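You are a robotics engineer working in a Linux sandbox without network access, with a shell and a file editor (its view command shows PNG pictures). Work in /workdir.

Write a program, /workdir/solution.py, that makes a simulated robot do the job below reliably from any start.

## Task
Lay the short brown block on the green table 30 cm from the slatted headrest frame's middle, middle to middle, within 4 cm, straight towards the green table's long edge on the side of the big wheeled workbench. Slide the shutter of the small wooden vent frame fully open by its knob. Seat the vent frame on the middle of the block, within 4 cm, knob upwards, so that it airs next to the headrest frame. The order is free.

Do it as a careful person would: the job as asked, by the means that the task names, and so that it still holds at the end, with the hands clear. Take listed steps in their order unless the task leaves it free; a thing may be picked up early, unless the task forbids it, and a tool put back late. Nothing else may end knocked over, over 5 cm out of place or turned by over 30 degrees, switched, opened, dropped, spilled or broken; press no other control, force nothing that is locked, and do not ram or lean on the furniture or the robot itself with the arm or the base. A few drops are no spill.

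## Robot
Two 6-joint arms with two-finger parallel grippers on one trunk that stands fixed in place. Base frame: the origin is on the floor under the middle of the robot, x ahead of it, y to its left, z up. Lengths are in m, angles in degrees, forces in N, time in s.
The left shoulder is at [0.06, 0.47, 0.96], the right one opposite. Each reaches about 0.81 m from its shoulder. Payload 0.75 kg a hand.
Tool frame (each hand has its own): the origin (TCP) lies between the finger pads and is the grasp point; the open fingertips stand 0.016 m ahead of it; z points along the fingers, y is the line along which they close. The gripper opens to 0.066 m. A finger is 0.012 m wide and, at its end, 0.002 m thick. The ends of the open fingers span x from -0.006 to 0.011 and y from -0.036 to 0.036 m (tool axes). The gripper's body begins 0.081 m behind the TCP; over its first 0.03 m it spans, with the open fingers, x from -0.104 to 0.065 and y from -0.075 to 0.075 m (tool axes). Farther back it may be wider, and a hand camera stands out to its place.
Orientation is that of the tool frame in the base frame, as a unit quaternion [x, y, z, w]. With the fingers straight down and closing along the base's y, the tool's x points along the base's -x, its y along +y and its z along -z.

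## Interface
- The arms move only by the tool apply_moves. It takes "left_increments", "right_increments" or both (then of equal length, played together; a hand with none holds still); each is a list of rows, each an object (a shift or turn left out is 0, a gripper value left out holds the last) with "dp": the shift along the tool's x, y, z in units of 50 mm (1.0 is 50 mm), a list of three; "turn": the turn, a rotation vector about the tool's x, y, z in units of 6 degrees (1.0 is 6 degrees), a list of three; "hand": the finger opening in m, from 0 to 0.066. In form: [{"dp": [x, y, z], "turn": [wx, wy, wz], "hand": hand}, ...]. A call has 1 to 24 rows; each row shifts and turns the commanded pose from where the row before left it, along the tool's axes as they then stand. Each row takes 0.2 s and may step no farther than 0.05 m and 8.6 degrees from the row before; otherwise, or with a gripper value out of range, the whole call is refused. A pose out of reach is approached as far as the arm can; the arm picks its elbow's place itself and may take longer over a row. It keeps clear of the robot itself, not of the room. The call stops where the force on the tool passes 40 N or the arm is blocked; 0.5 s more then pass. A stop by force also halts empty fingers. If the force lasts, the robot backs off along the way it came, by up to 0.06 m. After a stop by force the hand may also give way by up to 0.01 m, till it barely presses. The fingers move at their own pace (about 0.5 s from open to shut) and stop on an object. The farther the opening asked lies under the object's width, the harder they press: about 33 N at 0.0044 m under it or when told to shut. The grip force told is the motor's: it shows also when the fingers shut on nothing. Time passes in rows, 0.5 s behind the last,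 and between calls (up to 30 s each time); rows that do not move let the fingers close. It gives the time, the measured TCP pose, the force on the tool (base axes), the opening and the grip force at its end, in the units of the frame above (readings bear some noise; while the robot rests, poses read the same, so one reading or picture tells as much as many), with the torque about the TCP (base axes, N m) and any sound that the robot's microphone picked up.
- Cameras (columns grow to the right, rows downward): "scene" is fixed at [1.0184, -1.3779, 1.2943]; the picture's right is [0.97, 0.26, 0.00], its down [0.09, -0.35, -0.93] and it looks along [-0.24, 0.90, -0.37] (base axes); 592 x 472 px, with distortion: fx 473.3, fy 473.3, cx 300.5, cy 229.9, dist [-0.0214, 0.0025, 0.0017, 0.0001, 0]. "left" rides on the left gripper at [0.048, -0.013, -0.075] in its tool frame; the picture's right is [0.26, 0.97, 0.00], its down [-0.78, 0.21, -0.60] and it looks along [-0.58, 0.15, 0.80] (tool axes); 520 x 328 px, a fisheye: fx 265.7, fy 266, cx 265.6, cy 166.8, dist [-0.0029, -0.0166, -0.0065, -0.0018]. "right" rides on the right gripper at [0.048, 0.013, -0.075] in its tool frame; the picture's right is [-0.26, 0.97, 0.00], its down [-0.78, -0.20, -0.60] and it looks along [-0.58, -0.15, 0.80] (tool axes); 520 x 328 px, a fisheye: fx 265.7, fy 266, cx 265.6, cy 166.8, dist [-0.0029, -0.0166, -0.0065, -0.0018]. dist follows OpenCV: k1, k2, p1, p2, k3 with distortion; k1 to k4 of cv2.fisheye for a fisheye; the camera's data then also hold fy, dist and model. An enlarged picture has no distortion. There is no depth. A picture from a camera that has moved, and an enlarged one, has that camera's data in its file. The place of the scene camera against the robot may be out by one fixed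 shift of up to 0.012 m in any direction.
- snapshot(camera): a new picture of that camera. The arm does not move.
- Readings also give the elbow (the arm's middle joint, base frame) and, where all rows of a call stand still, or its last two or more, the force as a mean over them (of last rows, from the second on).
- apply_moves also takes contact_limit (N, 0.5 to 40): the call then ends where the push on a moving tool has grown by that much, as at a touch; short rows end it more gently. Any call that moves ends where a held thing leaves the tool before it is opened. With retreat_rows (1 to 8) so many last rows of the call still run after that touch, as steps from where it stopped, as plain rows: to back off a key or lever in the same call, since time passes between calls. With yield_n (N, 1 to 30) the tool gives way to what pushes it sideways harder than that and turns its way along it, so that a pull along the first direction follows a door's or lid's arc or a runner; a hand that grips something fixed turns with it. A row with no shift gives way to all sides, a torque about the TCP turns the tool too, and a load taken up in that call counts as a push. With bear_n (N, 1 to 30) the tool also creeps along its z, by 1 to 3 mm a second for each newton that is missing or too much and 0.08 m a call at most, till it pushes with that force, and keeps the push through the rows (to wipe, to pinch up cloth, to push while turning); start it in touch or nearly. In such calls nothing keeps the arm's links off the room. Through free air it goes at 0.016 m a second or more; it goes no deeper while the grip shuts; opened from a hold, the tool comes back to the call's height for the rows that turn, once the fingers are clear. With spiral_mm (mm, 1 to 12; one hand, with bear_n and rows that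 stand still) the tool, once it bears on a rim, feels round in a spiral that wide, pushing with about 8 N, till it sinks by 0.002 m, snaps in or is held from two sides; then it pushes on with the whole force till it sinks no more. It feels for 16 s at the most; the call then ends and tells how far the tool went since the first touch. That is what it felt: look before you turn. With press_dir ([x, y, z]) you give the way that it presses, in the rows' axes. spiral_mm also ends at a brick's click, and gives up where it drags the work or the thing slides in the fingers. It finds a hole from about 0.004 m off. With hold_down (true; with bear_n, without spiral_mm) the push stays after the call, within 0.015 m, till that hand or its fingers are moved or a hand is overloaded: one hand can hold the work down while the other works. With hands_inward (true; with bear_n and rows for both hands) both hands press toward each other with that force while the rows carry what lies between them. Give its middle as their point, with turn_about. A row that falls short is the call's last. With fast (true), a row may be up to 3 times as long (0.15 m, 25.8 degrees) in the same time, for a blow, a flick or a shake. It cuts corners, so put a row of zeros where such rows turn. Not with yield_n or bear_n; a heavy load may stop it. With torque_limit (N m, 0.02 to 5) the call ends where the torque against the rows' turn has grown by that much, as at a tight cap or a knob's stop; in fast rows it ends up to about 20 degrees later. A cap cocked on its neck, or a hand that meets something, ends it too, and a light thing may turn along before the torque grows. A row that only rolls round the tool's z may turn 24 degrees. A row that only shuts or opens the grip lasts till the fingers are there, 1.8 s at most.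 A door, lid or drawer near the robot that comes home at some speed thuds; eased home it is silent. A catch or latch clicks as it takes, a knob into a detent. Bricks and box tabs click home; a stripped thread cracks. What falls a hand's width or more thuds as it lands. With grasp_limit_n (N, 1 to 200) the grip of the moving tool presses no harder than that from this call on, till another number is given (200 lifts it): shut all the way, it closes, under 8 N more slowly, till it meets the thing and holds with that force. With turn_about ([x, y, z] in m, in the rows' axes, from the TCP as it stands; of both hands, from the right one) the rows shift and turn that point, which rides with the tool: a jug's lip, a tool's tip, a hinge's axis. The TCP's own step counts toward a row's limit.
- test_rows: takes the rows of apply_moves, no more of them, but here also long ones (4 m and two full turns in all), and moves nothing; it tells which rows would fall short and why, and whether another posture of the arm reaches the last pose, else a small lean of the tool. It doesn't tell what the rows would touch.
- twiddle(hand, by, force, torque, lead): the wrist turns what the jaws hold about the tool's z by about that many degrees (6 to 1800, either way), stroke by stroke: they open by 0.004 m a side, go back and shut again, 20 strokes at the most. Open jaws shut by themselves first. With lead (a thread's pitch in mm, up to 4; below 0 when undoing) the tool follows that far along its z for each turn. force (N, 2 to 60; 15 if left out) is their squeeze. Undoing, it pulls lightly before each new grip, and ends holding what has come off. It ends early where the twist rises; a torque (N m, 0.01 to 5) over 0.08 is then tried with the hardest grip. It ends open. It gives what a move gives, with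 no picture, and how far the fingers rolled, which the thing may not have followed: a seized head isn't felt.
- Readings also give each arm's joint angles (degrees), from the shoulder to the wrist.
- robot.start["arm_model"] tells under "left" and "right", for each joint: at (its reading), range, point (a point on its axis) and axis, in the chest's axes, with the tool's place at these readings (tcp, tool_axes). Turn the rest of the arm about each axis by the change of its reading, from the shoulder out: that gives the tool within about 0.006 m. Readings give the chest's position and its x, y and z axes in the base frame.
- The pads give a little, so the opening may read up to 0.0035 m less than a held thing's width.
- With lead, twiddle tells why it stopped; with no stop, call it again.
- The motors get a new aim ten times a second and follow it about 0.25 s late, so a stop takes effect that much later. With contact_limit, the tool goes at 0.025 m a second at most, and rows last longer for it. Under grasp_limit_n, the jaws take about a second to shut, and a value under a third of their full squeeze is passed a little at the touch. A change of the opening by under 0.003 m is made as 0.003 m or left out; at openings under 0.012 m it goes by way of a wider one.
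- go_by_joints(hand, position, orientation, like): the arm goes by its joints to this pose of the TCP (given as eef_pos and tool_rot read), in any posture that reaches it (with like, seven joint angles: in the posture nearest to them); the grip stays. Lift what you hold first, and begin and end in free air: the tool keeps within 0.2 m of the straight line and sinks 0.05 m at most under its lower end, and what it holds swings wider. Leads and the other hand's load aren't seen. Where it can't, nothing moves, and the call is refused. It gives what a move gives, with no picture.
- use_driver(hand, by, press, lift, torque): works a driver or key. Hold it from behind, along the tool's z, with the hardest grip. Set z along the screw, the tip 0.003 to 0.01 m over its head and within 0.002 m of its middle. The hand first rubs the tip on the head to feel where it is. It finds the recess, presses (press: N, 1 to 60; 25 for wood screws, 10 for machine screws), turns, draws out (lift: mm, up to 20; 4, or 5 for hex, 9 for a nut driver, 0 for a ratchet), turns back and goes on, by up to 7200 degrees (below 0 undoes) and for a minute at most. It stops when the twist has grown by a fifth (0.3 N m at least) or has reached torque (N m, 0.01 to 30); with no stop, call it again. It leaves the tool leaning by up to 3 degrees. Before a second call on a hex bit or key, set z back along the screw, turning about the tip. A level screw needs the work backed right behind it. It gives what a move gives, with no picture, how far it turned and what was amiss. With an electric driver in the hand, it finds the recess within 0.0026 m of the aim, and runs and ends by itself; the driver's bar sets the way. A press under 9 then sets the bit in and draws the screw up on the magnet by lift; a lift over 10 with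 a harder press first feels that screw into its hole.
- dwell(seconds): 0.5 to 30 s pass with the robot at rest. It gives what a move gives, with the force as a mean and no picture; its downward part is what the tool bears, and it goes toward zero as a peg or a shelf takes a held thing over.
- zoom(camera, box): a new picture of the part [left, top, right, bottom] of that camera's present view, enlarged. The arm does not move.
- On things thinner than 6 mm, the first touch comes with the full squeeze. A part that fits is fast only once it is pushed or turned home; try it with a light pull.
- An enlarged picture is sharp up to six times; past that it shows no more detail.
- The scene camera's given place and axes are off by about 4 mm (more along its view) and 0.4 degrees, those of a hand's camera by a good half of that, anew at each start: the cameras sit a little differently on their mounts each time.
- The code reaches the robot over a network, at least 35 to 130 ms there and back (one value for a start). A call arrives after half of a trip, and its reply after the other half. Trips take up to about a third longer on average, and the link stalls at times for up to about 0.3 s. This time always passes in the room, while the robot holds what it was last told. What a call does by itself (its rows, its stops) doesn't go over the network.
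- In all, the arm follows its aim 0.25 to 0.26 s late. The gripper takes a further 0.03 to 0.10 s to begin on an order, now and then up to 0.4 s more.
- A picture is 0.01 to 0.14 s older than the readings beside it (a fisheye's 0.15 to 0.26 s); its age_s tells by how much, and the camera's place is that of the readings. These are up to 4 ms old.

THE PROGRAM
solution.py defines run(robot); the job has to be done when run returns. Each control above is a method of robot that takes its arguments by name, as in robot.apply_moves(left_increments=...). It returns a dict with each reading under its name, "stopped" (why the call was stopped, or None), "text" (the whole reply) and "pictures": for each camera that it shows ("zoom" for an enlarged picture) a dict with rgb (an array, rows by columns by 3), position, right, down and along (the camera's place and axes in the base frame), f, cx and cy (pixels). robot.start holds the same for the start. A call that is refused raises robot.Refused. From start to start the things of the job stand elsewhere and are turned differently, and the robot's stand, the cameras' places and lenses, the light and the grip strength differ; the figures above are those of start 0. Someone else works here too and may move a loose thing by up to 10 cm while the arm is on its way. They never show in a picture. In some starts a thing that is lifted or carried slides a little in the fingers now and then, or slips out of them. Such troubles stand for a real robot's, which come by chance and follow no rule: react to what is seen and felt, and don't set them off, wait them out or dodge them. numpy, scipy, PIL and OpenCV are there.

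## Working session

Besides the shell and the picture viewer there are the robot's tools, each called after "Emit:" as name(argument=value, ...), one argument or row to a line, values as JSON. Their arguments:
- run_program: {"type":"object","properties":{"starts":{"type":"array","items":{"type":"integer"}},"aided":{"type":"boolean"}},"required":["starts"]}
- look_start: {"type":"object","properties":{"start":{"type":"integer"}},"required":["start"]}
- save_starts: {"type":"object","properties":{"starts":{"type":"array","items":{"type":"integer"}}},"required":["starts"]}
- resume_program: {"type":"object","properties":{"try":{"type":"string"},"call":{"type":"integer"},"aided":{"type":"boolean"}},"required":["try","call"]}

Start 0 reads:
t: 0.0
left_eef_pos: [0.4324, 0.1948, 0.9304]
left_tool_rot: [0.002, 1.0, 0.004, -0.005]
left_force: [0.4, -0.4, 0.4]
left_wrist_torque: [-0.02, 0.01, 0.02]
left_finger_gap: 0.0659
left_finger_force: 0.0
left_joint angles: [36.5, 24.0, 0.0, 81.5, 0.0, 75.3, 36.2]
left_elbow: [0.202, 0.3652, 1.2101]
right_eef_pos: [0.4229, -0.7584, 0.8994]
right_tool_rot: [0.001, 1.0, 0.012, -0.018]
right_force: [0.6, -0.8, 0.0]
right_wrist_torque: [0.03, 0.04, -0.03]
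right_finger_gap: 0.0659
right_finger_force: 0.0
right_joint angles: [-38.4, 27.2, 0.0, 82.5, -0.2, 72.9, -38.3]
right_elbow: [0.209, -0.588, 1.2002]
chest position: [-0.0, -0.0001, 0.9599]
chest axes: [[1.0, -0.0004, 0.0], [0.0004, 1.0, 0.0], [0.0, 0.0, 1.0]]
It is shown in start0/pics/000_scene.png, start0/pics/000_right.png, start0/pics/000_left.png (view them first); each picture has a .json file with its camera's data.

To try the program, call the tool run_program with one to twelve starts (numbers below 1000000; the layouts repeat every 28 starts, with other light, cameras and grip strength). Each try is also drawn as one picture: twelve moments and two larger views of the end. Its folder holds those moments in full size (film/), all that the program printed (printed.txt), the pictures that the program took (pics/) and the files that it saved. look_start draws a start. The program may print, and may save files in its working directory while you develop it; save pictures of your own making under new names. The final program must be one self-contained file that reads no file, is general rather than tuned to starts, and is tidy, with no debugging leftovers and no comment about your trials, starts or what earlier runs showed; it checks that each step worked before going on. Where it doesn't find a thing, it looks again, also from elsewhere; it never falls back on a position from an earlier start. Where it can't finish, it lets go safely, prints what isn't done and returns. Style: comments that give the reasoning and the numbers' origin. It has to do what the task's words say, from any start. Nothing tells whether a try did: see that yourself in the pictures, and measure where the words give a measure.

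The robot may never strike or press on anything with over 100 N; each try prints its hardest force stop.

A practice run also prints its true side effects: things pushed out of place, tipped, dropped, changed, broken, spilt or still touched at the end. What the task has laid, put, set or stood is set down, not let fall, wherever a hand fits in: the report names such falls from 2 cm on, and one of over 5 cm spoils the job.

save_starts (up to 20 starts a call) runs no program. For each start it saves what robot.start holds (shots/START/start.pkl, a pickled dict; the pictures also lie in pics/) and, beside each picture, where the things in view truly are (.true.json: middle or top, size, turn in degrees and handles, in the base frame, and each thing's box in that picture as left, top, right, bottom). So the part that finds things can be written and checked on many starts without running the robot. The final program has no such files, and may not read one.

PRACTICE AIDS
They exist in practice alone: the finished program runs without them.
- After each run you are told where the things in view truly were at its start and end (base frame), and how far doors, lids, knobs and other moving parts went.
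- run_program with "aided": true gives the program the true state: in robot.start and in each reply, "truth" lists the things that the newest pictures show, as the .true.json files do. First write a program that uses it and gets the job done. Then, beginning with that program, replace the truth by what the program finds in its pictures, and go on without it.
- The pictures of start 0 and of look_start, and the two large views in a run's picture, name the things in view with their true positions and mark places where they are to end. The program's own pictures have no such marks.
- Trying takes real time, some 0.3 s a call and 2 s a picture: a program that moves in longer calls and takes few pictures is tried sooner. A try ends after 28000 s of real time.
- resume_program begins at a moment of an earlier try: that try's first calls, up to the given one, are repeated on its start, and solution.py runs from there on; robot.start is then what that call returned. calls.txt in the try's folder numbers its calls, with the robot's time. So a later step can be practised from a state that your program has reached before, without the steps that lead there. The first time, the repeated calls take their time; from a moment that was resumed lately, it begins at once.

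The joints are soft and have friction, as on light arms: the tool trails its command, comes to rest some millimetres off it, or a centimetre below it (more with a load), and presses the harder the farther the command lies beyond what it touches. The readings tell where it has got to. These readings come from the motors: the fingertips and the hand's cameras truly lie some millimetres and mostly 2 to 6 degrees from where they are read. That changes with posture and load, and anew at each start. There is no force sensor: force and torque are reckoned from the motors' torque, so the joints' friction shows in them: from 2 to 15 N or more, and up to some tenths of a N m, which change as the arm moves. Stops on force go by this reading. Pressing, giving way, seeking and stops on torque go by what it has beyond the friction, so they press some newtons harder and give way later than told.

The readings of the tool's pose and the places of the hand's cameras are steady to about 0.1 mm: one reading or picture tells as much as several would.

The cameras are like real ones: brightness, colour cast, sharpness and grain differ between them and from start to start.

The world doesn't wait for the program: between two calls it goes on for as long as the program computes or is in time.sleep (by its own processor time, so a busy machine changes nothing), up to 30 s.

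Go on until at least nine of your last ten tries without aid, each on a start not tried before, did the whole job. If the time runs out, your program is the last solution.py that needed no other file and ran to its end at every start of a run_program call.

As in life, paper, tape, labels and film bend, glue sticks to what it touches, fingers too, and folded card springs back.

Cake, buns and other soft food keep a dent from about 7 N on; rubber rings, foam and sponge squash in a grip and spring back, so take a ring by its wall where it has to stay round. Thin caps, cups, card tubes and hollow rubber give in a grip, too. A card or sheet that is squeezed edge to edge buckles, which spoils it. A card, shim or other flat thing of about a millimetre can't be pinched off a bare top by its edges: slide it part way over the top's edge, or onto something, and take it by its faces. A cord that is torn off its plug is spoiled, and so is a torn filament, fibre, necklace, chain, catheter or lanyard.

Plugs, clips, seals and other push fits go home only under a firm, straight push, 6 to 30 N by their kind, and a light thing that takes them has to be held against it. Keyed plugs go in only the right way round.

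```bash
cd /workdir; ls -laR . | head -50; cat start0/pics/*.json; nproc; python3 -c "import cv2, scipy, numpy; print(cv2.__version__, scipy.__version__, numpy.__version__)"; pip list 2>/dev/null
```

```text
.:
total 16
drwxr-xr-x  4 agent agent 4096 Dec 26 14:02 .
drwxr-xr-x 22 root  root  4096 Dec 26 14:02 ..
drwxr-xr-x  2 agent agent 4096 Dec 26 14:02 pics
drwxr-xr-x  3 agent agent 4096 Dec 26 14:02 start0

./pics:
total 8
drwxr-xr-x 2 agent agent 4096 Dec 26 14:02 .
drwxr-xr-x 4 agent agent 4096 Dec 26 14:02 ..

./start0:
total 12
drwxr-xr-x 3 agent agent 4096 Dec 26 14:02 .
drwxr-xr-x 4 agent agent 4096 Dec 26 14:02 ..
drwxr-xr-x 2 agent agent 4096 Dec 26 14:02 pics

./start0/pics:
total 820
drwxr-xr-x 2 agent agent   4096 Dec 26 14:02 .
drwxr-xr-x 3 agent agent   4096 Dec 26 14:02 ..
-rw-r--r-- 1 agent agent    276 Jan  1  1970 000_left.json
-rw-r--r-- 1 agent agent 216824 Jan  1  1970 000_left.png
-rw-r--r-- 1 agent agent    276 Jan  1  1970 000_right.json
-rw-r--r-- 1 agent agent 190394 Jan  1  1970 000_right.png
-rw-r--r-- 1 agent agent    276 Jan  1  1970 000_scene.json
-rw-r--r-- 1 agent agent 406868 Jan  1  1970 000_scene.png
{"position": [0.3846, 0.1808, 1.0054], "right": [-0.2525, 0.9675, 0.0106], "down": [0.7824, 0.1977, 0.5905], "along": [0.5693, 0.1573, -0.807], "f": 265.7, "cx": 265.6, "cy": 166.8, "fy": 266.0, "dist": [-0.0029, -0.0166, -0.0065, -0.0018], "model": "fisheye", "age_s": 0.226}{"position": [0.3777, -0.7477, 0.9768], "right": [0.258, 0.966, 0.0152], "down": [0.7962, -0.2215, 0.563], "along": [0.5473, -0.1332, -0.8263], "f": 265.7, "cx": 265.6, "cy": 166.8, "fy": 266.0, "dist": [-0.0029, -0.0166, -0.0065, -0.0018], "model": "fisheye", "age_s": 0.243}{"position": [1.0184, -1.3779, 1.2943], "right": [0.9663, 0.2575, 0.0], "down": [0.0941, -0.3533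, -0.9307], "along": [-0.2396, 0.8994, -0.3657], "f": 473.3, "cx": 300.5, "cy": 229.9, "fy": 473.3, "dist": [-0.0214, 0.0025, 0.0017, 0.0001, 0], "model": "radial", "age_s": 0.078}2
4.12.0 1.16.1 2.3.5
```

View /workdir/start0/pics/000_scene.png

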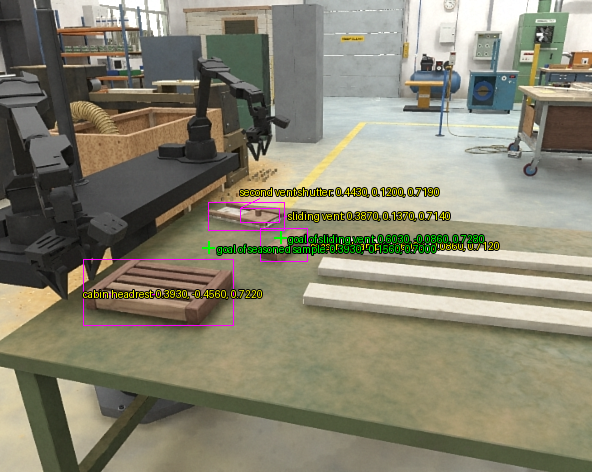

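View /workdir/start0/pics/000_right.png

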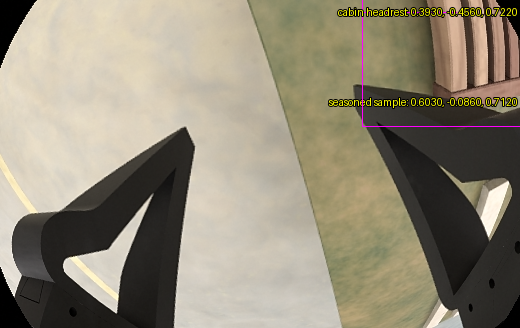

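View /workdir/start0/pics/000_left.png

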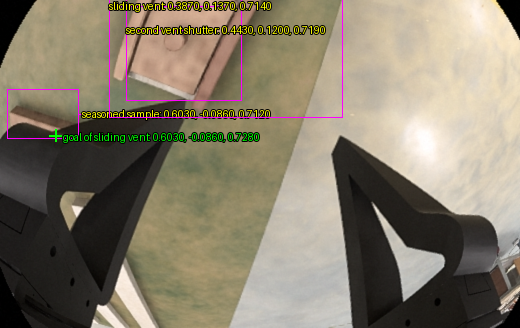

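Emit:
save_starts(
  starts=[0,1,2,3,4,5,6,7,8,9,10,11,12,13],
)

```text
shots/0: start.pkl, pics/000_scene.true.json, pics/000_right.true.json, pics/000_left.true.json
shots/1: start.pkl, pics/000_scene.true.json, pics/000_right.true.json, pics/000_left.true.json
shots/2: start.pkl, pics/000_scene.true.json, pics/000_right.true.json, pics/000_left.true.json
shots/3: start.pkl, pics/000_scene.true.json, pics/000_right.true.json, pics/000_left.true.json
shots/4: start.pkl, pics/000_scene.true.json, pics/000_right.true.json, pics/000_left.true.json
shots/5: start.pkl, pics/000_scene.true.json, pics/000_right.true.json, pics/000_left.true.json
shots/6: start.pkl, pics/000_scene.true.json, pics/000_right.true.json, pics/000_left.true.json
shots/7: start.pkl, pics/000_scene.true.json, pics/000_right.true.json, pics/000_left.true.json
shots/8: start.pkl, pics/000_scene.true.json, pics/000_right.true.json, pics/000_left.true.json
shots/9: start.pkl, pics/000_scene.true.json, pics/000_right.true.json, pics/000_left.true.json
shots/10: start.pkl, pics/000_scene.true.json, pics/000_right.true.json, pics/000_left.true.json
shots/11: start.pkl, pics/000_scene.true.json, pics/000_right.true.json, pics/000_left.true.json
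shots/12: start.pkl, pics/000_scene.true.json, pics/000_right.true.json, pics/000_left.true.json
shots/13: start.pkl, pics/000_scene.true.json, pics/000_right.true.json, pics/000_left.true.json
```

```bash
cd /workdir; ls -R shots/0; cat shots/0/pics/000_scene.true.json; echo; cat shots/0/pics/000_left.true.json; python3 -c "
import pickle
s=pickle.load(open('shots/0/start.pkl','rb'))
for k,v in s.items():
    if k=='pictures':
        for c,p in v.items(): print(c,{a:(b if a!='rgb' else b.shape) for a,b in p.items()})
    else: print(k,v)
"
```

```text
shots/0:
pics
start.pkl

shots/0/pics:
000_left.json
000_left.png
000_left.true.json
000_right.json
000_right.png
000_right.true.json
000_scene.json
000_scene.png
000_scene.true.json
{"time_s": 0.0, "things": [{"name": "seasoned sample", "centre": [0.603, -0.086, 0.712], "size": [0.2, 0.06, 0.025], "yaw": -101.0, "tilt": 0, "foot_top_z": [0.7, 0.725], "box": [260, 228, 307, 261]}, {"name": "green steel table", "top": [0.874, -0.225, 0.7], "size": [1.0, 0.8], "yaw": 180.0}, {"name": "second vent shutter", "centre": [0.443, 0.12, 0.719], "handles": [[0.443, 0.12, 0.736]], "moves": "slides", "axis": [-0.96, 0.28, 0.0], "now": 0.0, "shut_open": [0.0, 0.115], "box": [240, 208, 279, 222]}, {"name": "sliding vent", "centre": [0.387, 0.137, 0.714], "size": [0.26, 0.12, 0.028], "yaw": 164.0, "tilt": 0, "foot_top_z": [0.7, 0.728], "box": [208, 202, 284, 230]}, {"name": "cabin headrest", "centre": [0.393, -0.456, 0.722], "size": [0.3, 0.2, 0.044], "yaw": 180.0, "tilt": 0, "foot_top_z": [0.7, 0.744], "box": [83, 259, 233, 325]}]}
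{"time_s": 0.0, "things": [{"name": "seasoned sample", "centre": [0.603, -0.086, 0.712], "size": [0.2, 0.06, 0.025], "yaw": -101.0, "tilt": 0, "foot_top_z": [0.7, 0.725], "box": [7, 89, 78, 138]}, {"name": "green steel table", "top": [0.874, -0.225, 0.7], "size": [1.0, 0.8], "yaw": 180.0}, {"name": "second vent shutter", "centre": [0.443, 0.12, 0.719], "handles": [[0.443, 0.12, 0.736]], "moves": "slides", "axis": [-0.96, 0.28, 0.0], "now": 0.0, "shut_open": [0.0, 0.115], "box": [126, -34, 241, 100]}, {"name": "sliding vent", "centre": [0.387, 0.137, 0.714], "size": [0.26, 0.12, 0.028], "yaw": 164.0, "tilt": 0, "foot_top_z": [0.7, 0.728], "box": [109, -118, 342, 117]}, {"name": "cabin headrest", "centre": [0.393, -0.456, 0.722], "size": [0.3, 0.2, 0.044], "yaw": 180.0, "tilt": 0, "foot_top_z": [0.7, 0.744]}]}stopped None
text t: 0.0
left_eef_pos: [0.4324, 0.1948, 0.9304]
left_tool_rot: [0.002, 1.0, 0.004, -0.005]
left_force: [0.4, -0.4, 0.4]
left_wrist_torque: [-0.02, 0.01, 0.02]
left_finger_gap: 0.0659
left_finger_force: 0.0
left_joint angles: [36.5, 24.0, 0.0, 81.5, 0.0, 75.3, 36.2]
left_elbow: [0.202, 0.3652, 1.2101]
right_eef_pos: [0.4229, -0.7584, 0.8994]
right_tool_rot: [0.001, 1.0, 0.012, -0.018]
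right_force: [0.6, -0.8, 0.0]
right_wrist_torque: [0.03, 0.04, -0.03]
right_finger_gap: 0.0659
right_finger_force: 0.0
right_joint angles: [-38.4, 27.2, 0.0, 82.5, -0.2, 72.9, -38.3]
right_elbow: [0.209, -0.588, 1.2002]
chest position: [-0.0, -0.0001, 0.9599]
chest axes: [[1.0, -0.0004, 0.0], [0.0004, 1.0, 0.0], [0.0, 0.0, 1.0]]
t 0.0
left_eef_pos [0.4324, 0.1948, 0.9304]
left_tool_rot [0.002, 1.0, 0.004, -0.005]
left_force [0.4, -0.4, 0.4]
left_wrist_torque [-0.02, 0.01, 0.02]
left_finger_gap 0.0659
left_finger_force 0.0
left_joint angles [36.5, 24.0, 0.0, 81.5, 0.0, 75.3, 36.2]
left_elbow [0.202, 0.3652, 1.2101]
right_eef_pos [0.4229, -0.7584, 0.8994]
right_tool_rot [0.001, 1.0, 0.012, -0.018]
right_force [0.6, -0.8, 0.0]
right_wrist_torque [0.03, 0.04, -0.03]
right_finger_gap 0.0659
right_finger_force 0.0
right_joint angles [-38.4, 27.2, 0.0, 82.5, -0.2, 72.9, -38.3]
right_elbow [0.209, -0.588, 1.2002]
chest position [-0.0, -0.0001, 0.9599]
chest axes [[1.0, -0.0004, 0.0], [0.0004, 1.0, 0.0], [0.0, 0.0, 1.0]]
scene {'position': array([ 1.0184, -1.3779,  1.2943]), 'right': array([0.9663, 0.2575, 0.    ]), 'down': array([ 0.0941, -0.3533, -0.9307]), 'along': array([-0.2396,  0.8994, -0.3657]), 'f': 473.3, 'cx': 300.5, 'cy': 229.9, 'fy': 473.3, 'dist': array([-0.0214,  0.0025,  0.0017,  0.0001,  0.    ]), 'model': 'radial', 'age_s': 0.078, 'rgb': (472, 592, 3)}
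right {'position': array([ 0.3777, -0.7477,  0.9768]), 'right': array([0.258 , 0.966 , 0.0152]), 'down': array([ 0.7962, -0.2215,  0.563 ]), 'along': array([ 0.5473, -0.1332, -0.8263]), 'f': 265.7, 'cx': 265.6, 'cy': 166.8, 'fy': 266.0, 'dist': array([-0.0029, -0.0166, -0.0065, -0.0018]), 'model': 'fisheye', 'age_s': 0.243, 'rgb': (328, 520, 3)}
left {'position': array([0.3846, 0.1808, 1.0054]), 'right': array([-0.2525,  0.9675,  0.0106]), 'down': array([0.7824, 0.1977, 0.5905]), 'along': array([ 0.5693,  0.1573, -0.807 ]), 'f': 265.7, 'cx': 265.6, 'cy': 166.8, 'fy': 266.0, 'dist': array([-0.0029, -0.0166, -0.0065, -0.0018]), 'model': 'fisheye', 'age_s': 0.226, 'rgb': (328, 520, 3)}
arm_model {'left': {'at': [36.45, 23.96, 0.0, 81.49, 0.0, 75.31, 36.24], 'range': [[-175.0, 175.0], [-104.0, 70.0], [0.0, 0.0], [2.0, 178.0], [-175.0, 175.0], [-105.0, 126.0], [-175.0, 175.0]], 'point': [[0.06, 0.47, -0.0481], [0.06, 0.47, 0.0], [0.06, 0.47, 0.0], [0.2018, 0.3653, 0.25], [0.3568, 0.2507, 0.1967], [0.4343, 0.1935, 0.17], [0.4332, 0.1943, 0.0653]], 'axis': [[0.0, 0.0, -1.0], [0.5942, 0.8043, 0.0], [0.0, 0.0, 0.0], [0.5942, 0.8043, 0.0], [-0.7752, 0.5727, 0.2665], [0.5942, 0.8043, 0.0001], [0.0107, -0.0079, 0.9999]], 'slides': [False, False, False, False, False, False, False], 'tcp': [0.4323, 0.195, -0.0297], 'tool_axes': [[-0.9999, 0.0029, 0.0099], [0.003, 1.0, 0.0079], [-0.0099, 0.0079, -0.9999]]}, 'right': {'at': [-38.35, 27.17, 0.0, 82.46, -0.2, 72.91, -38.28], 'range': [[-175.0, 175.0], [-104.0, 70.0], [0.0, 0.0], [2.0, 178.0], [-175.0, 175.0], [-105.0, 126.0], [-175.0, 175.0]], 'point': [[0.06, -0.47, -0.048], [0.06, -0.47, 0.0], [0.06, -0.47, 0.0], [0.209, -0.5879, 0.2397], [0.3567, -0.7048, 0.1725], [0.4306, -0.7632, 0.1389], [0.4267, -0.7606, 0.0343]], 'axis': [[0.0, 0.0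, 1.0], [0.6205, 0.7842, 0.0], [0.0, 0.0, 0.0], [0.6205, 0.7842, 0.0], [0.7386, -0.5845, -0.3359], [0.6196, 0.7849, -0.0033], [-0.0367, 0.0248, -0.999]], 'slides': [False, False, False, False, False, False, False], 'tcp': [0.4233, -0.7583, -0.0606], 'tool_axes': [[-0.9994, 0.0006, 0.0359], [0.0015, 0.9997, 0.0248], [-0.0359, 0.0248, -0.999]]}}
```

Emit:
save_starts(
  starts=[14,15,16,17,18,19,20,21,22,23,24,25,26,27],
)

```text
shots/14: start.pkl, pics/000_scene.true.json, pics/000_right.true.json, pics/000_left.true.json
shots/15: start.pkl, pics/000_scene.true.json, pics/000_right.true.json, pics/000_left.true.json
shots/16: start.pkl, pics/000_scene.true.json, pics/000_right.true.json, pics/000_left.true.json
shots/17: start.pkl, pics/000_scene.true.json, pics/000_right.true.json, pics/000_left.true.json
shots/18: start.pkl, pics/000_scene.true.json, pics/000_right.true.json, pics/000_left.true.json
shots/19: start.pkl, pics/000_scene.true.json, pics/000_right.true.json, pics/000_left.true.json
shots/20: start.pkl, pics/000_scene.true.json, pics/000_right.true.json, pics/000_left.true.json
shots/21: start.pkl, pics/000_scene.true.json, pics/000_right.true.json, pics/000_left.true.json
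shots/22: start.pkl, pics/000_scene.true.json, pics/000_right.true.json, pics/000_left.true.json
shots/23: start.pkl, pics/000_scene.true.json, pics/000_right.true.json, pics/000_left.true.json
shots/24: start.pkl, pics/000_scene.true.json, pics/000_right.true.json, pics/000_left.true.json
shots/25: start.pkl, pics/000_scene.true.json, pics/000_right.true.json, pics/000_left.true.json
shots/26: start.pkl, pics/000_scene.true.json, pics/000_right.true.json, pics/000_left.true.json
shots/27: start.pkl, pics/000_scene.true.json, pics/000_right.true.json, pics/000_left.true.json
```

```bash
cd /workdir; mkdir -p dev view; cat > dev/summ.py <<'E'
import pickle,json,glob,numpy as np,cv2,sys
ims=[]
for i in sorted(int(p.split('/')[1]) for p in glob.glob('shots/*')):
    s=pickle.load(open(f'shots/{i}/start.pkl','rb'))
    t=json.load(open(f'shots/{i}/pics/000_scene.true.json'))
    print('==',i,'L',s['left_eef_pos'],'R',s['right_eef_pos'],'chest',s['chest position'],'cam',s['pictures']['scene']['position'],s['pictures']['scene']['along'],s['pictures']['scene']['f'])
    for th in t['things']:
        print('   ',{k:v for k,v in th.items() if k not in('box','tilt','moves')})
E
python3 dev/summ.py
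```

```text
== 0 L [0.4324, 0.1948, 0.9304] R [0.4229, -0.7584, 0.8994] chest [-0.0, -0.0001, 0.9599] cam [ 1.0184 -1.3779  1.2943] [-0.2396  0.8994 -0.3657] 473.3
    {'name': 'seasoned sample', 'centre': [0.603, -0.086, 0.712], 'size': [0.2, 0.06, 0.025], 'yaw': -101.0, 'foot_top_z': [0.7, 0.725]}
    {'name': 'green steel table', 'top': [0.874, -0.225, 0.7], 'size': [1.0, 0.8], 'yaw': 180.0}
    {'name': 'second vent shutter', 'centre': [0.443, 0.12, 0.719], 'handles': [[0.443, 0.12, 0.736]], 'axis': [-0.96, 0.28, 0.0], 'now': 0.0, 'shut_open': [0.0, 0.115]}
    {'name': 'sliding vent', 'centre': [0.387, 0.137, 0.714], 'size': [0.26, 0.12, 0.028], 'yaw': 164.0, 'foot_top_z': [0.7, 0.728]}
    {'name': 'cabin headrest', 'centre': [0.393, -0.456, 0.722], 'size': [0.3, 0.2, 0.044], 'yaw': 180.0, 'foot_top_z': [0.7, 0.744]}
== 1 L [0.4193, 0.2374, 0.9069] R [0.3904, -0.1494, 0.9691] chest [-0.0001, -0.0, 0.96] cam [1.2016 0.8565 1.1668] [-0.3707 -0.8355 -0.4056] 367.9
    {'name': 'seasoned sample', 'centre': [0.593, -0.101, 0.712], 'size': [0.2, 0.06, 0.025], 'yaw': 117.0, 'foot_top_z': [0.7, 0.725]}
    {'name': 'green steel table', 'top': [0.874, -0.225, 0.7], 'size': [1.0, 0.8], 'yaw': 180.0}
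    {'name': 'second vent shutter', 'centre': [0.467, 0.104, 0.719], 'handles': [[0.467, 0.104, 0.736]], 'axis': [-0.99, 0.17, 0.0], 'now': 0.0, 'shut_open': [0.0, 0.115]}
    {'name': 'sliding vent', 'centre': [0.41, 0.114, 0.714], 'size': [0.26, 0.12, 0.028], 'yaw': 170.0, 'foot_top_z': [0.7, 0.728]}
    {'name': 'cabin headrest', 'centre': [0.487, -0.427, 0.722], 'size': [0.3, 0.2, 0.044], 'yaw': 180.0, 'foot_top_z': [0.7, 0.744]}
== 2 L [0.3835, 0.1676, 0.9722] R [0.4367, -0.2019, 0.9036] chest [0.0002, 0.0, 0.96] cam [2.0333 0.5457 1.4427] [-0.8547 -0.3153 -0.4125] 630.8
    {'name': 'seasoned sample', 'centre': [0.622, 0.141, 0.712], 'size': [0.2, 0.06, 0.025], 'yaw': -104.0, 'foot_top_z': [0.7, 0.725]}
    {'name': 'green steel table', 'top': [0.775, 0.424, 0.7], 'size': [1.0, 0.8], 'yaw': -90.0}
    {'name': 'second vent shutter', 'centre': [0.316, 0.008, 0.719], 'handles': [[0.316, 0.008, 0.736]], 'axis': [0.0, -1.0, 0.0], 'now': 0.0, 'shut_open': [0.0, 0.115]}
    {'name': 'sliding vent', 'centre': [0.316, -0.05, 0.714], 'size': [0.26, 0.12, 0.028], 'yaw': -90.0, 'foot_top_z': [0.7, 0.728]}
== 3 L [0.3924, 0.145, 0.9765] R [0.4404, -0.2284, 0.9001] chest [-0.0002, 0.0001, 0.9599] cam [1.5657 0.6192 1.0995] [-0.7075 -0.5892 -0.3902] 519.1
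    {'name': 'seasoned sample', 'centre': [0.627, -0.177, 0.712], 'size': [0.2, 0.06, 0.025], 'yaw': -45.0, 'foot_top_z': [0.7, 0.725]}
    {'name': 'green steel table', 'top': [0.874, -0.225, 0.7], 'size': [1.0, 0.8], 'yaw': 180.0}
    {'name': 'second vent shutter', 'centre': [0.407, 0.102, 0.719], 'handles': [[0.407, 0.102, 0.736]], 'axis': [-0.37, -0.93, 0.0], 'now': 0.0, 'shut_open': [0.0, 0.115]}
    {'name': 'sliding vent', 'centre': [0.385, 0.048, 0.714], 'size': [0.26, 0.12, 0.028], 'yaw': -112.0, 'foot_top_z': [0.7, 0.728]}
    {'name': 'cabin headrest', 'centre': [0.488, -0.516, 0.722], 'size': [0.3, 0.2, 0.044], 'yaw': 180.0, 'foot_top_z': [0.7, 0.744]}
== 4 L [0.4879, 0.3401, 0.9724] R [0.3632, -0.6647, 0.9366] chest [-0.0001, -0.0, 0.9601] cam [0.2305 0.8717 1.0817] [ 0.3865 -0.8783 -0.2813] 353.8
    {'name': 'seasoned sample', 'centre': [0.618, -0.102, 0.712], 'size': [0.2, 0.06, 0.025], 'yaw': -163.0, 'foot_top_z': [0.7, 0.725]}
    {'name': 'green steel table', 'top': [0.874, -0.225, 0.7], 'size': [1.0, 0.8], 'yaw': 180.0}
    {'name': 'second vent shutter', 'centre': [0.458, 0.184, 0.719], 'handles': [[0.458, 0.184, 0.736]], 'axis': [-1.0, 0.0, 0.0], 'now': 0.0, 'shut_open': [0.0, 0.115]}
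    {'name': 'sliding vent', 'centre': [0.4, 0.184, 0.714], 'size': [0.26, 0.12, 0.028], 'yaw': 180.0, 'foot_top_z': [0.7, 0.728]}
    {'name': 'cabin headrest', 'centre': [0.457, -0.341, 0.722], 'size': [0.3, 0.2, 0.044], 'yaw': 180.0, 'foot_top_z': [0.7, 0.744]}
== 5 L [0.3304, 0.1274, 1.0078] R [0.4133, -0.2088, 0.9722] chest [0.0001, -0.0, 0.9598] cam [1.5234 0.5754 1.312 ] [-0.6444 -0.4789 -0.5961] 435.2
    {'name': 'seasoned sample', 'centre': [0.622, -0.147, 0.712], 'size': [0.2, 0.06, 0.025], 'yaw': -13.0, 'foot_top_z': [0.7, 0.725]}
    {'name': 'green steel table', 'top': [0.874, -0.225, 0.7], 'size': [1.0, 0.8], 'yaw': -180.0}
    {'name': 'second vent shutter', 'centre': [0.466, 0.155, 0.719], 'handles': [[0.466, 0.155, 0.736]], 'axis': [-0.75, -0.66, 0.0], 'now': 0.0, 'shut_open': [0.0, 0.115]}
    {'name': 'sliding vent', 'centre': [0.422, 0.117, 0.714], 'size': [0.26, 0.12, 0.028], 'yaw': -139.0, 'foot_top_z': [0.7, 0.728]}
    {'name': 'cabin headrest', 'centre': [0.452, -0.43, 0.722], 'size': [0.3, 0.2, 0.044], 'yaw': -180.0, 'foot_top_z': [0.7, 0.744]}
== 6 L [0.3533, 0.0255, 0.9908] R [0.487, -0.3256, 0.9245] chest [-0.0, -0.0001, 0.9599] cam [1.3292 0.7048 1.3459] [-0.4727 -0.6565 -0.5878] 452.4
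    {'name': 'seasoned sample', 'centre': [0.513, -0.244, 0.712], 'size': [0.2, 0.06, 0.025], 'yaw': -164.0, 'foot_top_z': [0.7, 0.725]}
    {'name': 'green steel table', 'top': [0.874, -0.225, 0.7], 'size': [1.0, 0.8], 'yaw': 180.0}
    {'name': 'second vent shutter', 'centre': [0.429, 0.045, 0.719], 'handles': [[0.429, 0.045, 0.736]], 'axis': [-0.67, -0.74, 0.0], 'now': 0.0, 'shut_open': [0.0, 0.115]}
    {'name': 'sliding vent', 'centre': [0.39, 0.002, 0.714], 'size': [0.26, 0.12, 0.028], 'yaw': -132.0, 'foot_top_z': [0.7, 0.728]}
    {'name': 'cabin headrest', 'centre': [0.433, -0.592, 0.722], 'size': [0.3, 0.2, 0.044], 'yaw': 180.0, 'foot_top_z': [0.7, 0.744]}
== 7 L [0.3848, 0.2263, 0.9941] R [0.3693, -0.6555, 0.9301] chest [0.0002, -0.0, 0.9598] cam [ 0.7785 -1.3791  1.0598] [-0.2131  0.9531 -0.2148] 630.8
    {'name': 'seasoned sample', 'centre': [0.495, -0.065, 0.712], 'size': [0.2, 0.06, 0.025], 'yaw': -176.0, 'foot_top_z': [0.7, 0.725]}
    {'name': 'green steel table', 'top': [0.874, -0.225, 0.7], 'size': [1.0, 0.8], 'yaw': -180.0}
    {'name': 'second vent shutter', 'centre': [0.475, 0.181, 0.719], 'handles': [[0.475, 0.181, 0.736]], 'axis': [-1.0, 0.0, 0.0], 'now': 0.0, 'shut_open': [0.0, 0.115]}
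    {'name': 'sliding vent', 'centre': [0.417, 0.181, 0.714], 'size': [0.26, 0.12, 0.028], 'yaw': -180.0, 'foot_top_z': [0.7, 0.728]}
    {'name': 'cabin headrest', 'centre': [0.538, -0.294, 0.722], 'size': [0.3, 0.2, 0.044], 'yaw': -180.0, 'foot_top_z': [0.7, 0.744]}
== 8 L [0.4154, 0.0392, 0.9034] R [0.4634, -0.327, 0.9139] chest [0.0001, 0.0001, 0.96] cam [0.7332 0.9307 1.0934] [ 0.0316 -0.9647 -0.2616] 324.5
    {'name': 'seasoned sample', 'centre': [0.52, -0.236, 0.712], 'size': [0.2, 0.06, 0.025], 'yaw': -30.0, 'foot_top_z': [0.7, 0.725]}
    {'name': 'green steel table', 'top': [0.874, -0.225, 0.7], 'size': [1.0, 0.8], 'yaw': 180.0}
    {'name': 'second vent shutter', 'centre': [0.448, -0.053, 0.719], 'handles': [[0.448, -0.053, 0.736]], 'axis': [-0.38, 0.93, 0.0], 'now': 0.0, 'shut_open': [0.0, 0.115]}
    {'name': 'sliding vent', 'centre': [0.426, 0.001, 0.714], 'size': [0.26, 0.12, 0.028], 'yaw': 112.0, 'foot_top_z': [0.7, 0.728]}
    {'name': 'cabin headrest', 'centre': [0.465, -0.6, 0.722], 'size': [0.3, 0.2, 0.044], 'yaw': 180.0, 'foot_top_z': [0.7, 0.744]}
== 9 L [0.3947, 0.1352, 0.9302] R [0.3082, -0.7304, 0.9163] chest [-0.0, 0.0001, 0.9601] cam [ 1.5818 -1.1342  1.1488] [-0.6413  0.7335 -0.2251] 390.6
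    {'name': 'seasoned sample', 'centre': [0.618, -0.172, 0.712], 'size': [0.2, 0.06, 0.025], 'yaw': 4.0, 'foot_top_z': [0.7, 0.725]}
    {'name': 'second vent shutter', 'centre': [0.439, 0.056, 0.719], 'handles': [[0.439, 0.056, 0.736]], 'axis': [-0.99, 0.17, 0.0], 'now': 0.0, 'shut_open': [0.0, 0.115]}
    {'name': 'sliding vent', 'centre': [0.382, 0.066, 0.714], 'size': [0.26, 0.12, 0.028], 'yaw': 171.0, 'foot_top_z': [0.7, 0.728]}
    {'name': 'cabin headrest', 'centre': [0.492, -0.466, 0.722], 'size': [0.3, 0.2, 0.044], 'yaw': -180.0, 'foot_top_z': [0.7, 0.744]}
== 10 L [0.4152, 0.1759, 0.9129] R [0.3273, -0.7136, 0.9744] chest [-0.0001, -0.0002, 0.96] cam [ 1.939  -0.5259  1.1015] [-0.8959  0.3464 -0.278 ] 433.3
    {'name': 'seasoned sample', 'centre': [0.651, -0.165, 0.712], 'size': [0.2, 0.06, 0.025], 'yaw': 117.0, 'foot_top_z': [0.7, 0.725]}
    {'name': 'green steel table', 'top': [0.924, -0.275, 0.7], 'size': [1.0, 0.8], 'yaw': 180.0}
    {'name': 'second vent shutter', 'centre': [0.508, 0.095, 0.719], 'handles': [[0.508, 0.095, 0.736]], 'axis': [-1.0, 0.0, 0.0], 'now': 0.0, 'shut_open': [0.0, 0.115]}
    {'name': 'sliding vent', 'centre': [0.45, 0.095, 0.714], 'size': [0.26, 0.12, 0.028], 'yaw': 180.0, 'foot_top_z': [0.7, 0.728]}
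    {'name': 'cabin headrest', 'centre': [0.507, -0.394, 0.722], 'size': [0.3, 0.2, 0.044], 'yaw': 180.0, 'foot_top_z': [0.7, 0.744]}
== 11 L [0.469, 0.3133, 0.9325] R [0.3957, -0.1327, 0.9112] chest [-0.0001, -0.0001, 0.96] cam [1.0295 0.8845 1.3079] [-0.2502 -0.8242 -0.508 ] 349.1
    {'name': 'seasoned sample', 'centre': [0.551, -0.108, 0.712], 'size': [0.2, 0.06, 0.025], 'yaw': -10.0, 'foot_top_z': [0.7, 0.725]}
    {'name': 'green steel table', 'top': [0.874, -0.225, 0.7], 'size': [1.0, 0.8], 'yaw': 180.0}
    {'name': 'second vent shutter', 'centre': [0.465, 0.162, 0.719], 'handles': [[0.465, 0.162, 0.736]], 'axis': [-0.99, 0.14, 0.0], 'now': 0.0, 'shut_open': [0.0, 0.115]}
    {'name': 'sliding vent', 'centre': [0.407, 0.17, 0.714], 'size': [0.26, 0.12, 0.028], 'yaw': 172.0, 'foot_top_z': [0.7, 0.728]}
    {'name': 'cabin headrest', 'centre': [0.469, -0.405, 0.722], 'size': [0.3, 0.2, 0.044], 'yaw': 180.0, 'foot_top_z': [0.7, 0.744]}
== 12 L [0.388, 0.2406, 0.9854] R [0.3899, -0.1514, 0.975] chest [-0.0, -0.0001, 0.9599] cam [1.5338 0.6413 1.1726] [-0.6774 -0.5705 -0.4645] 496.3
    {'name': 'seasoned sample', 'centre': [0.624, -0.155, 0.712], 'size': [0.2, 0.06, 0.025], 'yaw': 172.0, 'foot_top_z': [0.7, 0.725]}
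    {'name': 'green steel table', 'top': [0.874, -0.225, 0.7], 'size': [1.0, 0.8], 'yaw': 180.0}
    {'name': 'second vent shutter', 'centre': [0.431, 0.139, 0.719], 'handles': [[0.431, 0.139, 0.736]], 'axis': [-0.92, 0.39, 0.0], 'now': 0.0, 'shut_open': [0.0, 0.115]}
    {'name': 'sliding vent', 'centre': [0.378, 0.162, 0.714], 'size': [0.26, 0.12, 0.028], 'yaw': 157.0, 'foot_top_z': [0.7, 0.728]}
    {'name': 'cabin headrest', 'centre': [0.526, -0.394, 0.722], 'size': [0.3, 0.2, 0.044], 'yaw': 180.0, 'foot_top_z': [0.7, 0.744]}
== 13 L [0.337, 0.1094, 0.9778] R [0.4365, -0.2029, 0.9183] chest [0.0, -0.0, 0.96] cam [ 1.1185 -1.6048  1.4158] [-0.2208  0.8996 -0.3769] 620.0
    {'name': 'seasoned sample', 'centre': [0.561, -0.148, 0.712], 'size': [0.2, 0.06, 0.025], 'yaw': 70.0, 'foot_top_z': [0.7, 0.725]}
    {'name': 'green steel table', 'top': [0.874, -0.225, 0.7], 'size': [1.0, 0.8], 'yaw': 180.0}
    {'name': 'second vent shutter', 'centre': [0.432, 0.061, 0.719], 'handles': [[0.432, 0.061, 0.736]], 'axis': [-0.86, 0.51, 0.0], 'now': 0.0, 'shut_open': [0.0, 0.115]}
    {'name': 'sliding vent', 'centre': [0.382, 0.091, 0.714], 'size': [0.26, 0.12, 0.028], 'yaw': 150.0, 'foot_top_z': [0.7, 0.728]}
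    {'name': 'cabin headrest', 'centre': [0.467, -0.489, 0.722], 'size': [0.3, 0.2, 0.044], 'yaw': 180.0, 'foot_top_z': [0.7, 0.744]}
== 14 L [0.3838, 0.2823, 1.0039] R [0.3945, -0.1383, 0.9136] chest [-0.0, 0.0001, 0.9601] cam [ 1.8159 -0.4182  1.2802] [-0.8386  0.3111 -0.4473] 465.4
    {'name': 'seasoned sample', 'centre': [0.544, -0.009, 0.712], 'size': [0.2, 0.06, 0.025], 'yaw': -9.0, 'foot_top_z': [0.7, 0.725]}
    {'name': 'green steel table', 'top': [0.874, -0.225, 0.7], 'size': [1.0, 0.8], 'yaw': 180.0}
    {'name': 'second vent shutter', 'centre': [0.556, 0.196, 0.719], 'handles': [[0.556, 0.196, 0.736]], 'axis': [-0.92, -0.39, 0.0], 'now': 0.0, 'shut_open': [0.0, 0.115]}
    {'name': 'sliding vent', 'centre': [0.503, 0.173, 0.714], 'size': [0.26, 0.12, 0.028], 'yaw': -157.0, 'foot_top_z': [0.7, 0.728]}
    {'name': 'cabin headrest', 'centre': [0.517, -0.4, 0.722], 'size': [0.3, 0.2, 0.044], 'yaw': 180.0, 'foot_top_z': [0.7, 0.744]}
== 15 L [0.3942, 0.1379, 0.9334] R [0.4326, -0.1991, 0.9077] chest [-0.0001, -0.0, 0.9602] cam [1.5801 0.3401 1.2612] [-0.8889 -0.1095 -0.4448] 462.3
    {'name': 'seasoned sample', 'centre': [0.568, 0.134, 0.712], 'size': [0.2, 0.06, 0.025], 'yaw': 133.0, 'foot_top_z': [0.7, 0.725]}
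    {'name': 'green steel table', 'top': [0.625, 0.374, 0.7], 'size': [1.0, 0.8], 'yaw': -90.0}
    {'name': 'second vent shutter', 'centre': [0.262, -0.062, 0.719], 'handles': [[0.262, -0.062, 0.736]], 'axis': [0.8, -0.61, 0.0], 'now': 0.0, 'shut_open': [0.0, 0.115]}
    {'name': 'sliding vent', 'centre': [0.308, -0.097, 0.714], 'size': [0.26, 0.12, 0.028], 'yaw': -37.0, 'foot_top_z': [0.7, 0.728]}
== 16 L [0.3422, 0.0905, 0.9965] R [0.3789, -0.2425, 0.9006] chest [0.0, 0.0001, 0.96] cam [0.7322 0.9599 1.0543] [ 0.0122 -0.9747 -0.2233] 316.4
    {'name': 'seasoned sample', 'centre': [0.624, -0.174, 0.712], 'size': [0.2, 0.06, 0.025], 'yaw': 141.0, 'foot_top_z': [0.7, 0.725]}
    {'name': 'green steel table', 'top': [0.874, -0.225, 0.7], 'size': [1.0, 0.8], 'yaw': 180.0}
    {'name': 'second vent shutter', 'centre': [0.46, 0.044, 0.719], 'handles': [[0.46, 0.044, 0.736]], 'axis': [-0.87, 0.5, 0.0], 'now': 0.0, 'shut_open': [0.0, 0.115]}
    {'name': 'sliding vent', 'centre': [0.41, 0.073, 0.714], 'size': [0.26, 0.12, 0.028], 'yaw': 150.0, 'foot_top_z': [0.7, 0.728]}
    {'name': 'cabin headrest', 'centre': [0.521, -0.51, 0.722], 'size': [0.3, 0.2, 0.044], 'yaw': 180.0, 'foot_top_z': [0.7, 0.744]}
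== 17 L [0.3986, 0.3034, 0.9572] R [0.3696, -0.6571, 0.9841] chest [-0.0, 0.0, 0.9601] cam [ 1.8437 -0.3202  1.3252] [-0.8476  0.2141 -0.4855] 446.4
    {'name': 'seasoned sample', 'centre': [0.528, -0.085, 0.712], 'size': [0.2, 0.06, 0.025], 'yaw': 33.0, 'foot_top_z': [0.7, 0.725]}
    {'name': 'green steel table', 'top': [0.874, -0.175, 0.7], 'size': [1.0, 0.8], 'yaw': 180.0}
    {'name': 'second vent shutter', 'centre': [0.443, 0.163, 0.719], 'handles': [[0.443, 0.163, 0.736]], 'axis': [-0.88, 0.48, 0.0], 'now': 0.0, 'shut_open': [0.0, 0.115]}
    {'name': 'sliding vent', 'centre': [0.392, 0.191, 0.714], 'size': [0.26, 0.12, 0.028], 'yaw': 151.0, 'foot_top_z': [0.7, 0.728]}
    {'name': 'cabin headrest', 'centre': [0.397, -0.349, 0.722], 'size': [0.3, 0.2, 0.044], 'yaw': 180.0, 'foot_top_z': [0.7, 0.744]}
== 18 L [0.3787, 0.2875, 0.9017] R [0.3798, -0.6358, 0.9317] chest [0.0, 0.0, 0.9599] cam [2.0662 0.3283 1.4339] [-0.8357 -0.2364 -0.4957] 630.8
    {'name': 'seasoned sample', 'centre': [0.588, -0.035, 0.712], 'size': [0.2, 0.06, 0.025], 'yaw': -85.0, 'foot_top_z': [0.7, 0.725]}
    {'name': 'green steel table', 'top': [0.874, -0.225, 0.7], 'size': [1.0, 0.8], 'yaw': -180.0}
    {'name': 'second vent shutter', 'centre': [0.458, 0.226, 0.719], 'handles': [[0.458, 0.226, 0.736]], 'axis': [-1.0, 0.0, 0.0], 'now': 0.0, 'shut_open': [0.0, 0.115]}
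    {'name': 'sliding vent', 'centre': [0.4, 0.226, 0.714], 'size': [0.26, 0.12, 0.028], 'yaw': -180.0, 'foot_top_z': [0.7, 0.728]}
    {'name': 'cabin headrest', 'centre': [0.465, -0.323, 0.722], 'size': [0.3, 0.2, 0.044], 'yaw': -180.0, 'foot_top_z': [0.7, 0.744]}
== 19 L [0.2884, -0.0196, 0.9271] R [0.3823, -0.4575, 0.9782] chest [-0.0001, -0.0001, 0.9599] cam [1.2669 0.6327 1.1166] [-0.5352 -0.818  -0.2108] 456.3
    {'name': 'seasoned sample', 'centre': [0.395, -0.491, 0.712], 'size': [0.2, 0.06, 0.025], 'yaw': 139.0, 'foot_top_z': [0.7, 0.725]}
    {'name': 'green steel table', 'top': [0.495, -0.742, 0.7], 'size': [1.0, 0.8], 'yaw': 135.0}
    {'name': 'second vent shutter', 'centre': [0.42, -0.137, 0.719], 'handles': [[0.42, -0.137, 0.736]], 'axis': [-0.91, -0.42, 0.0], 'now': 0.0, 'shut_open': [0.0, 0.115]}
    {'name': 'sliding vent', 'centre': [0.367, -0.162, 0.714], 'size': [0.26, 0.12, 0.028], 'yaw': -155.0, 'foot_top_z': [0.7, 0.728]}
== 20 L [0.3958, 0.3742, 0.9952] R [0.2885, 0.0049, 0.8769] chest [-0.0, 0.0, 0.96] cam [ 1.8549 -0.3434  1.0866] [-0.9697  0.1368 -0.2026] 630.8
    {'name': 'seasoned sample', 'centre': [0.587, 0.147, 0.712], 'size': [0.2, 0.06, 0.025], 'yaw': -93.0, 'foot_top_z': [0.7, 0.725]}
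    {'name': 'green steel table', 'top': [0.874, -0.225, 0.7], 'size': [1.0, 0.8], 'yaw': 180.0}
    {'name': 'second vent shutter', 'centre': [0.458, 0.238, 0.719], 'handles': [[0.458, 0.238, 0.736]], 'axis': [-1.0, 0.0, 0.0], 'now': 0.0, 'shut_open': [0.0, 0.115]}
    {'name': 'sliding vent', 'centre': [0.4, 0.238, 0.714], 'size': [0.26, 0.12, 0.028], 'yaw': 180.0, 'foot_top_z': [0.7, 0.728]}
    {'name': 'cabin headrest', 'centre': [0.555, -0.277, 0.722], 'size': [0.3, 0.2, 0.044], 'yaw': 180.0, 'foot_top_z': [0.7, 0.744]}
== 21 L [0.4451, 0.372, 0.9529] R [0.465, -0.6916, 0.8607] chest [0.0, -0.0001, 0.9599] cam [ 1.8973 -0.2287  1.2397] [-0.9624  0.0415 -0.2683] 630.8
    {'name': 'seasoned sample', 'centre': [0.61, -0.066, 0.712], 'size': [0.2, 0.06, 0.025], 'yaw': 128.0, 'foot_top_z': [0.7, 0.725]}
    {'name': 'second vent shutter', 'centre': [0.508, 0.223, 0.719], 'handles': [[0.508, 0.223, 0.736]], 'axis': [-1.0, 0.0, 0.0], 'now': 0.0, 'shut_open': [0.0, 0.115]}
    {'name': 'sliding vent', 'centre': [0.45, 0.223, 0.714], 'size': [0.26, 0.12, 0.028], 'yaw': -180.0, 'foot_top_z': [0.7, 0.728]}
    {'name': 'cabin headrest', 'centre': [0.514, -0.277, 0.722], 'size': [0.3, 0.2, 0.044], 'yaw': -180.0, 'foot_top_z': [0.7, 0.744]}
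== 22 L [0.3405, 0.0957, 0.9713] R [0.4614, -0.3772, 0.91] chest [-0.0001, -0.0002, 0.9599] cam [1.8573 0.1834 1.0537] [-0.9241 -0.2038 -0.3232] 580.5
    {'name': 'seasoned sample', 'centre': [0.615, -0.222, 0.712], 'size': [0.2, 0.06, 0.025], 'yaw': 131.0, 'foot_top_z': [0.7, 0.725]}
    {'name': 'green steel table', 'top': [0.874, -0.225, 0.7], 'size': [1.0, 0.8], 'yaw': 180.0}
    {'name': 'second vent shutter', 'centre': [0.465, 0.045, 0.719], 'handles': [[0.465, 0.045, 0.736]], 'axis': [-0.93, -0.38, 0.0], 'now': 0.0, 'shut_open': [0.0, 0.115]}
    {'name': 'sliding vent', 'centre': [0.411, 0.023, 0.714], 'size': [0.26, 0.12, 0.028], 'yaw': -158.0, 'foot_top_z': [0.7, 0.728]}
    {'name': 'cabin headrest', 'centre': [0.488, -0.596, 0.722], 'size': [0.3, 0.2, 0.044], 'yaw': 180.0, 'foot_top_z': [0.7, 0.744]}
== 23 L [0.3586, 0.2156, 0.9773] R [0.4085, -0.0876, 0.9208] chest [-0.0, 0.0001, 0.9599] cam [ 1.6734 -0.8718  1.2577] [-0.6807  0.6473 -0.3431] 410.7
    {'name': 'seasoned sample', 'centre': [0.528, -0.039, 0.712], 'size': [0.2, 0.06, 0.025], 'yaw': 52.0, 'foot_top_z': [0.7, 0.725]}
    {'name': 'green steel table', 'top': [0.924, -0.225, 0.7], 'size': [1.0, 0.8], 'yaw': 180.0}
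    {'name': 'second vent shutter', 'centre': [0.567, 0.176, 0.719], 'handles': [[0.567, 0.176, 0.736]], 'axis': [-1.0, 0.04, 0.0], 'now': 0.0, 'shut_open': [0.0, 0.115]}
    {'name': 'sliding vent', 'centre': [0.509, 0.179, 0.714], 'size': [0.26, 0.12, 0.028], 'yaw': 178.0, 'foot_top_z': [0.7, 0.728]}
    {'name': 'cabin headrest', 'centre': [0.552, -0.426, 0.722], 'size': [0.3, 0.2, 0.044], 'yaw': 180.0, 'foot_top_z': [0.7, 0.744]}
== 24 L [0.3903, 0.1499, 0.953] R [0.385, -0.162, 0.9667] chest [-0.0001, 0.0001, 0.9601] cam [ 0.8891 -1.3401  1.1652] [-0.1333  0.9416 -0.3091] 500.5
    {'name': 'seasoned sample', 'centre': [0.516, -0.067, 0.712], 'size': [0.2, 0.06, 0.025], 'yaw': 169.0, 'foot_top_z': [0.7, 0.725]}
    {'name': 'green steel table', 'top': [0.874, -0.225, 0.7], 'size': [1.0, 0.8], 'yaw': 180.0}
    {'name': 'second vent shutter', 'centre': [0.436, 0.144, 0.719], 'handles': [[0.436, 0.144, 0.736]], 'axis': [-0.86, -0.51, 0.0], 'now': 0.0, 'shut_open': [0.0, 0.115]}
    {'name': 'sliding vent', 'centre': [0.386, 0.115, 0.714], 'size': [0.26, 0.12, 0.028], 'yaw': -150.0, 'foot_top_z': [0.7, 0.728]}
    {'name': 'cabin headrest', 'centre': [0.512, -0.448, 0.722], 'size': [0.3, 0.2, 0.044], 'yaw': 180.0, 'foot_top_z': [0.7, 0.744]}
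== 25 L [0.3513, 0.0405, 0.9599] R [0.4507, -0.2763, 1.0022] chest [0.0001, -0.0001, 0.96] cam [ 1.3401 -1.17    1.2863] [-0.3963  0.8547 -0.3354] 513.1
    {'name': 'seasoned sample', 'centre': [0.549, -0.266, 0.712], 'size': [0.2, 0.06, 0.025], 'yaw': -24.0, 'foot_top_z': [0.7, 0.725]}
    {'name': 'green steel table', 'top': [0.874, -0.225, 0.7], 'size': [1.0, 0.8], 'yaw': 180.0}
    {'name': 'second vent shutter', 'centre': [0.477, 0.017, 0.719], 'handles': [[0.477, 0.017, 0.736]], 'axis': [-0.82, -0.58, 0.0], 'now': 0.0, 'shut_open': [0.0, 0.115]}
    {'name': 'sliding vent', 'centre': [0.43, -0.016, 0.714], 'size': [0.26, 0.12, 0.028], 'yaw': -145.0, 'foot_top_z': [0.7, 0.728]}
    {'name': 'cabin headrest', 'centre': [0.443, -0.555, 0.722], 'size': [0.3, 0.2, 0.044], 'yaw': 180.0, 'foot_top_z': [0.7, 0.744]}
== 26 L [0.3432, 0.0842, 0.9746] R [0.3813, -0.2261, 0.9409] chest [-0.0, -0.0002, 0.9599] cam [1.0181 0.9189 1.1162] [-0.2242 -0.92   -0.3213] 330.5
    {'name': 'seasoned sample', 'centre': [0.572, -0.288, 0.712], 'size': [0.2, 0.06, 0.025], 'yaw': 4.0, 'foot_top_z': [0.7, 0.725]}
    {'name': 'green steel table', 'top': [0.874, -0.225, 0.7], 'size': [1.0, 0.8], 'yaw': 180.0}
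    {'name': 'second vent shutter', 'centre': [0.421, 0.017, 0.719], 'handles': [[0.421, 0.017, 0.736]], 'axis': [-0.42, 0.91, 0.0], 'now': 0.0, 'shut_open': [0.0, 0.115]}
    {'name': 'sliding vent', 'centre': [0.397, 0.07, 0.714], 'size': [0.26, 0.12, 0.028], 'yaw': 115.0, 'foot_top_z': [0.7, 0.728]}
    {'name': 'cabin headrest', 'centre': [0.463, -0.517, 0.722], 'size': [0.3, 0.2, 0.044], 'yaw': 180.0, 'foot_top_z': [0.7, 0.744]}
== 27 L [0.4169, 0.0215, 0.9099] R [0.4565, -0.3854, 0.9858] chest [-0.0001, -0.0003, 0.96] cam [ 1.8258 -0.6248  1.1961] [-0.7861  0.5276 -0.3218] 518.7
    {'name': 'seasoned sample', 'centre': [0.614, -0.253, 0.712], 'size': [0.2, 0.06, 0.025], 'yaw': 86.0, 'foot_top_z': [0.7, 0.725]}
    {'name': 'green steel table', 'top': [0.874, -0.225, 0.7], 'size': [1.0, 0.8], 'yaw': -180.0}
    {'name': 'second vent shutter', 'centre': [0.42, -0.087, 0.719], 'handles': [[0.42, -0.087, 0.736]], 'axis': [-0.71, 0.7, 0.0], 'now': 0.0, 'shut_open': [0.0, 0.115]}
    {'name': 'sliding vent', 'centre': [0.379, -0.046, 0.714], 'size': [0.26, 0.12, 0.028], 'yaw': 135.0, 'foot_top_z': [0.7, 0.728]}
    {'name': 'cabin headrest', 'centre': [0.492, -0.593, 0.722], 'size': [0.3, 0.2, 0.044], 'yaw': -180.0, 'foot_top_z': [0.7, 0.744]}
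```

```bash
cd /workdir; cat > dev/mont.py <<'E'
import pickle,json,glob,numpy as np,cv2,sys
for k in range(5):
    ims=[]
    for i in range(k*6,k*6+6):
        if i>27: ims.append(np.zeros((472,592,3),np.uint8)); continue
        s=pickle.load(open(f'shots/{i}/start.pkl','rb'))
        im=s['pictures']['scene']['rgb'][:,:,::-1].copy()
        print(i,im.shape)
        im=cv2.resize(im,(592,472))
        cv2.putText(im,str(i),(5,25),0,0.9,(0,0,255),2)
        ims.append(im)
    cv2.imwrite(f'view/m{k}.png',np.vstack([np.hstack(ims[:3]),np.hstack(ims[3:])]))
E
python3 dev/mont.py
```

```text
0 (472, 592, 3)
1 (472, 592, 3)
2 (472, 592, 3)
3 (472, 592, 3)
4 (472, 592, 3)
5 (472, 592, 3)
6 (472, 592, 3)
7 (472, 592, 3)
8 (472, 592, 3)
9 (472, 592, 3)
10 (472, 592, 3)
11 (472, 592, 3)
12 (472, 592, 3)
13 (472, 592, 3)
14 (472, 592, 3)
15 (472, 592, 3)
16 (472, 592, 3)
17 (472, 592, 3)
18 (472, 592, 3)
19 (472, 592, 3)
20 (472, 592, 3)
21 (472, 592, 3)
22 (472, 592, 3)
23 (472, 592, 3)
24 (472, 592, 3)
25 (472, 592, 3)
26 (472, 592, 3)
27 (472, 592, 3)
```

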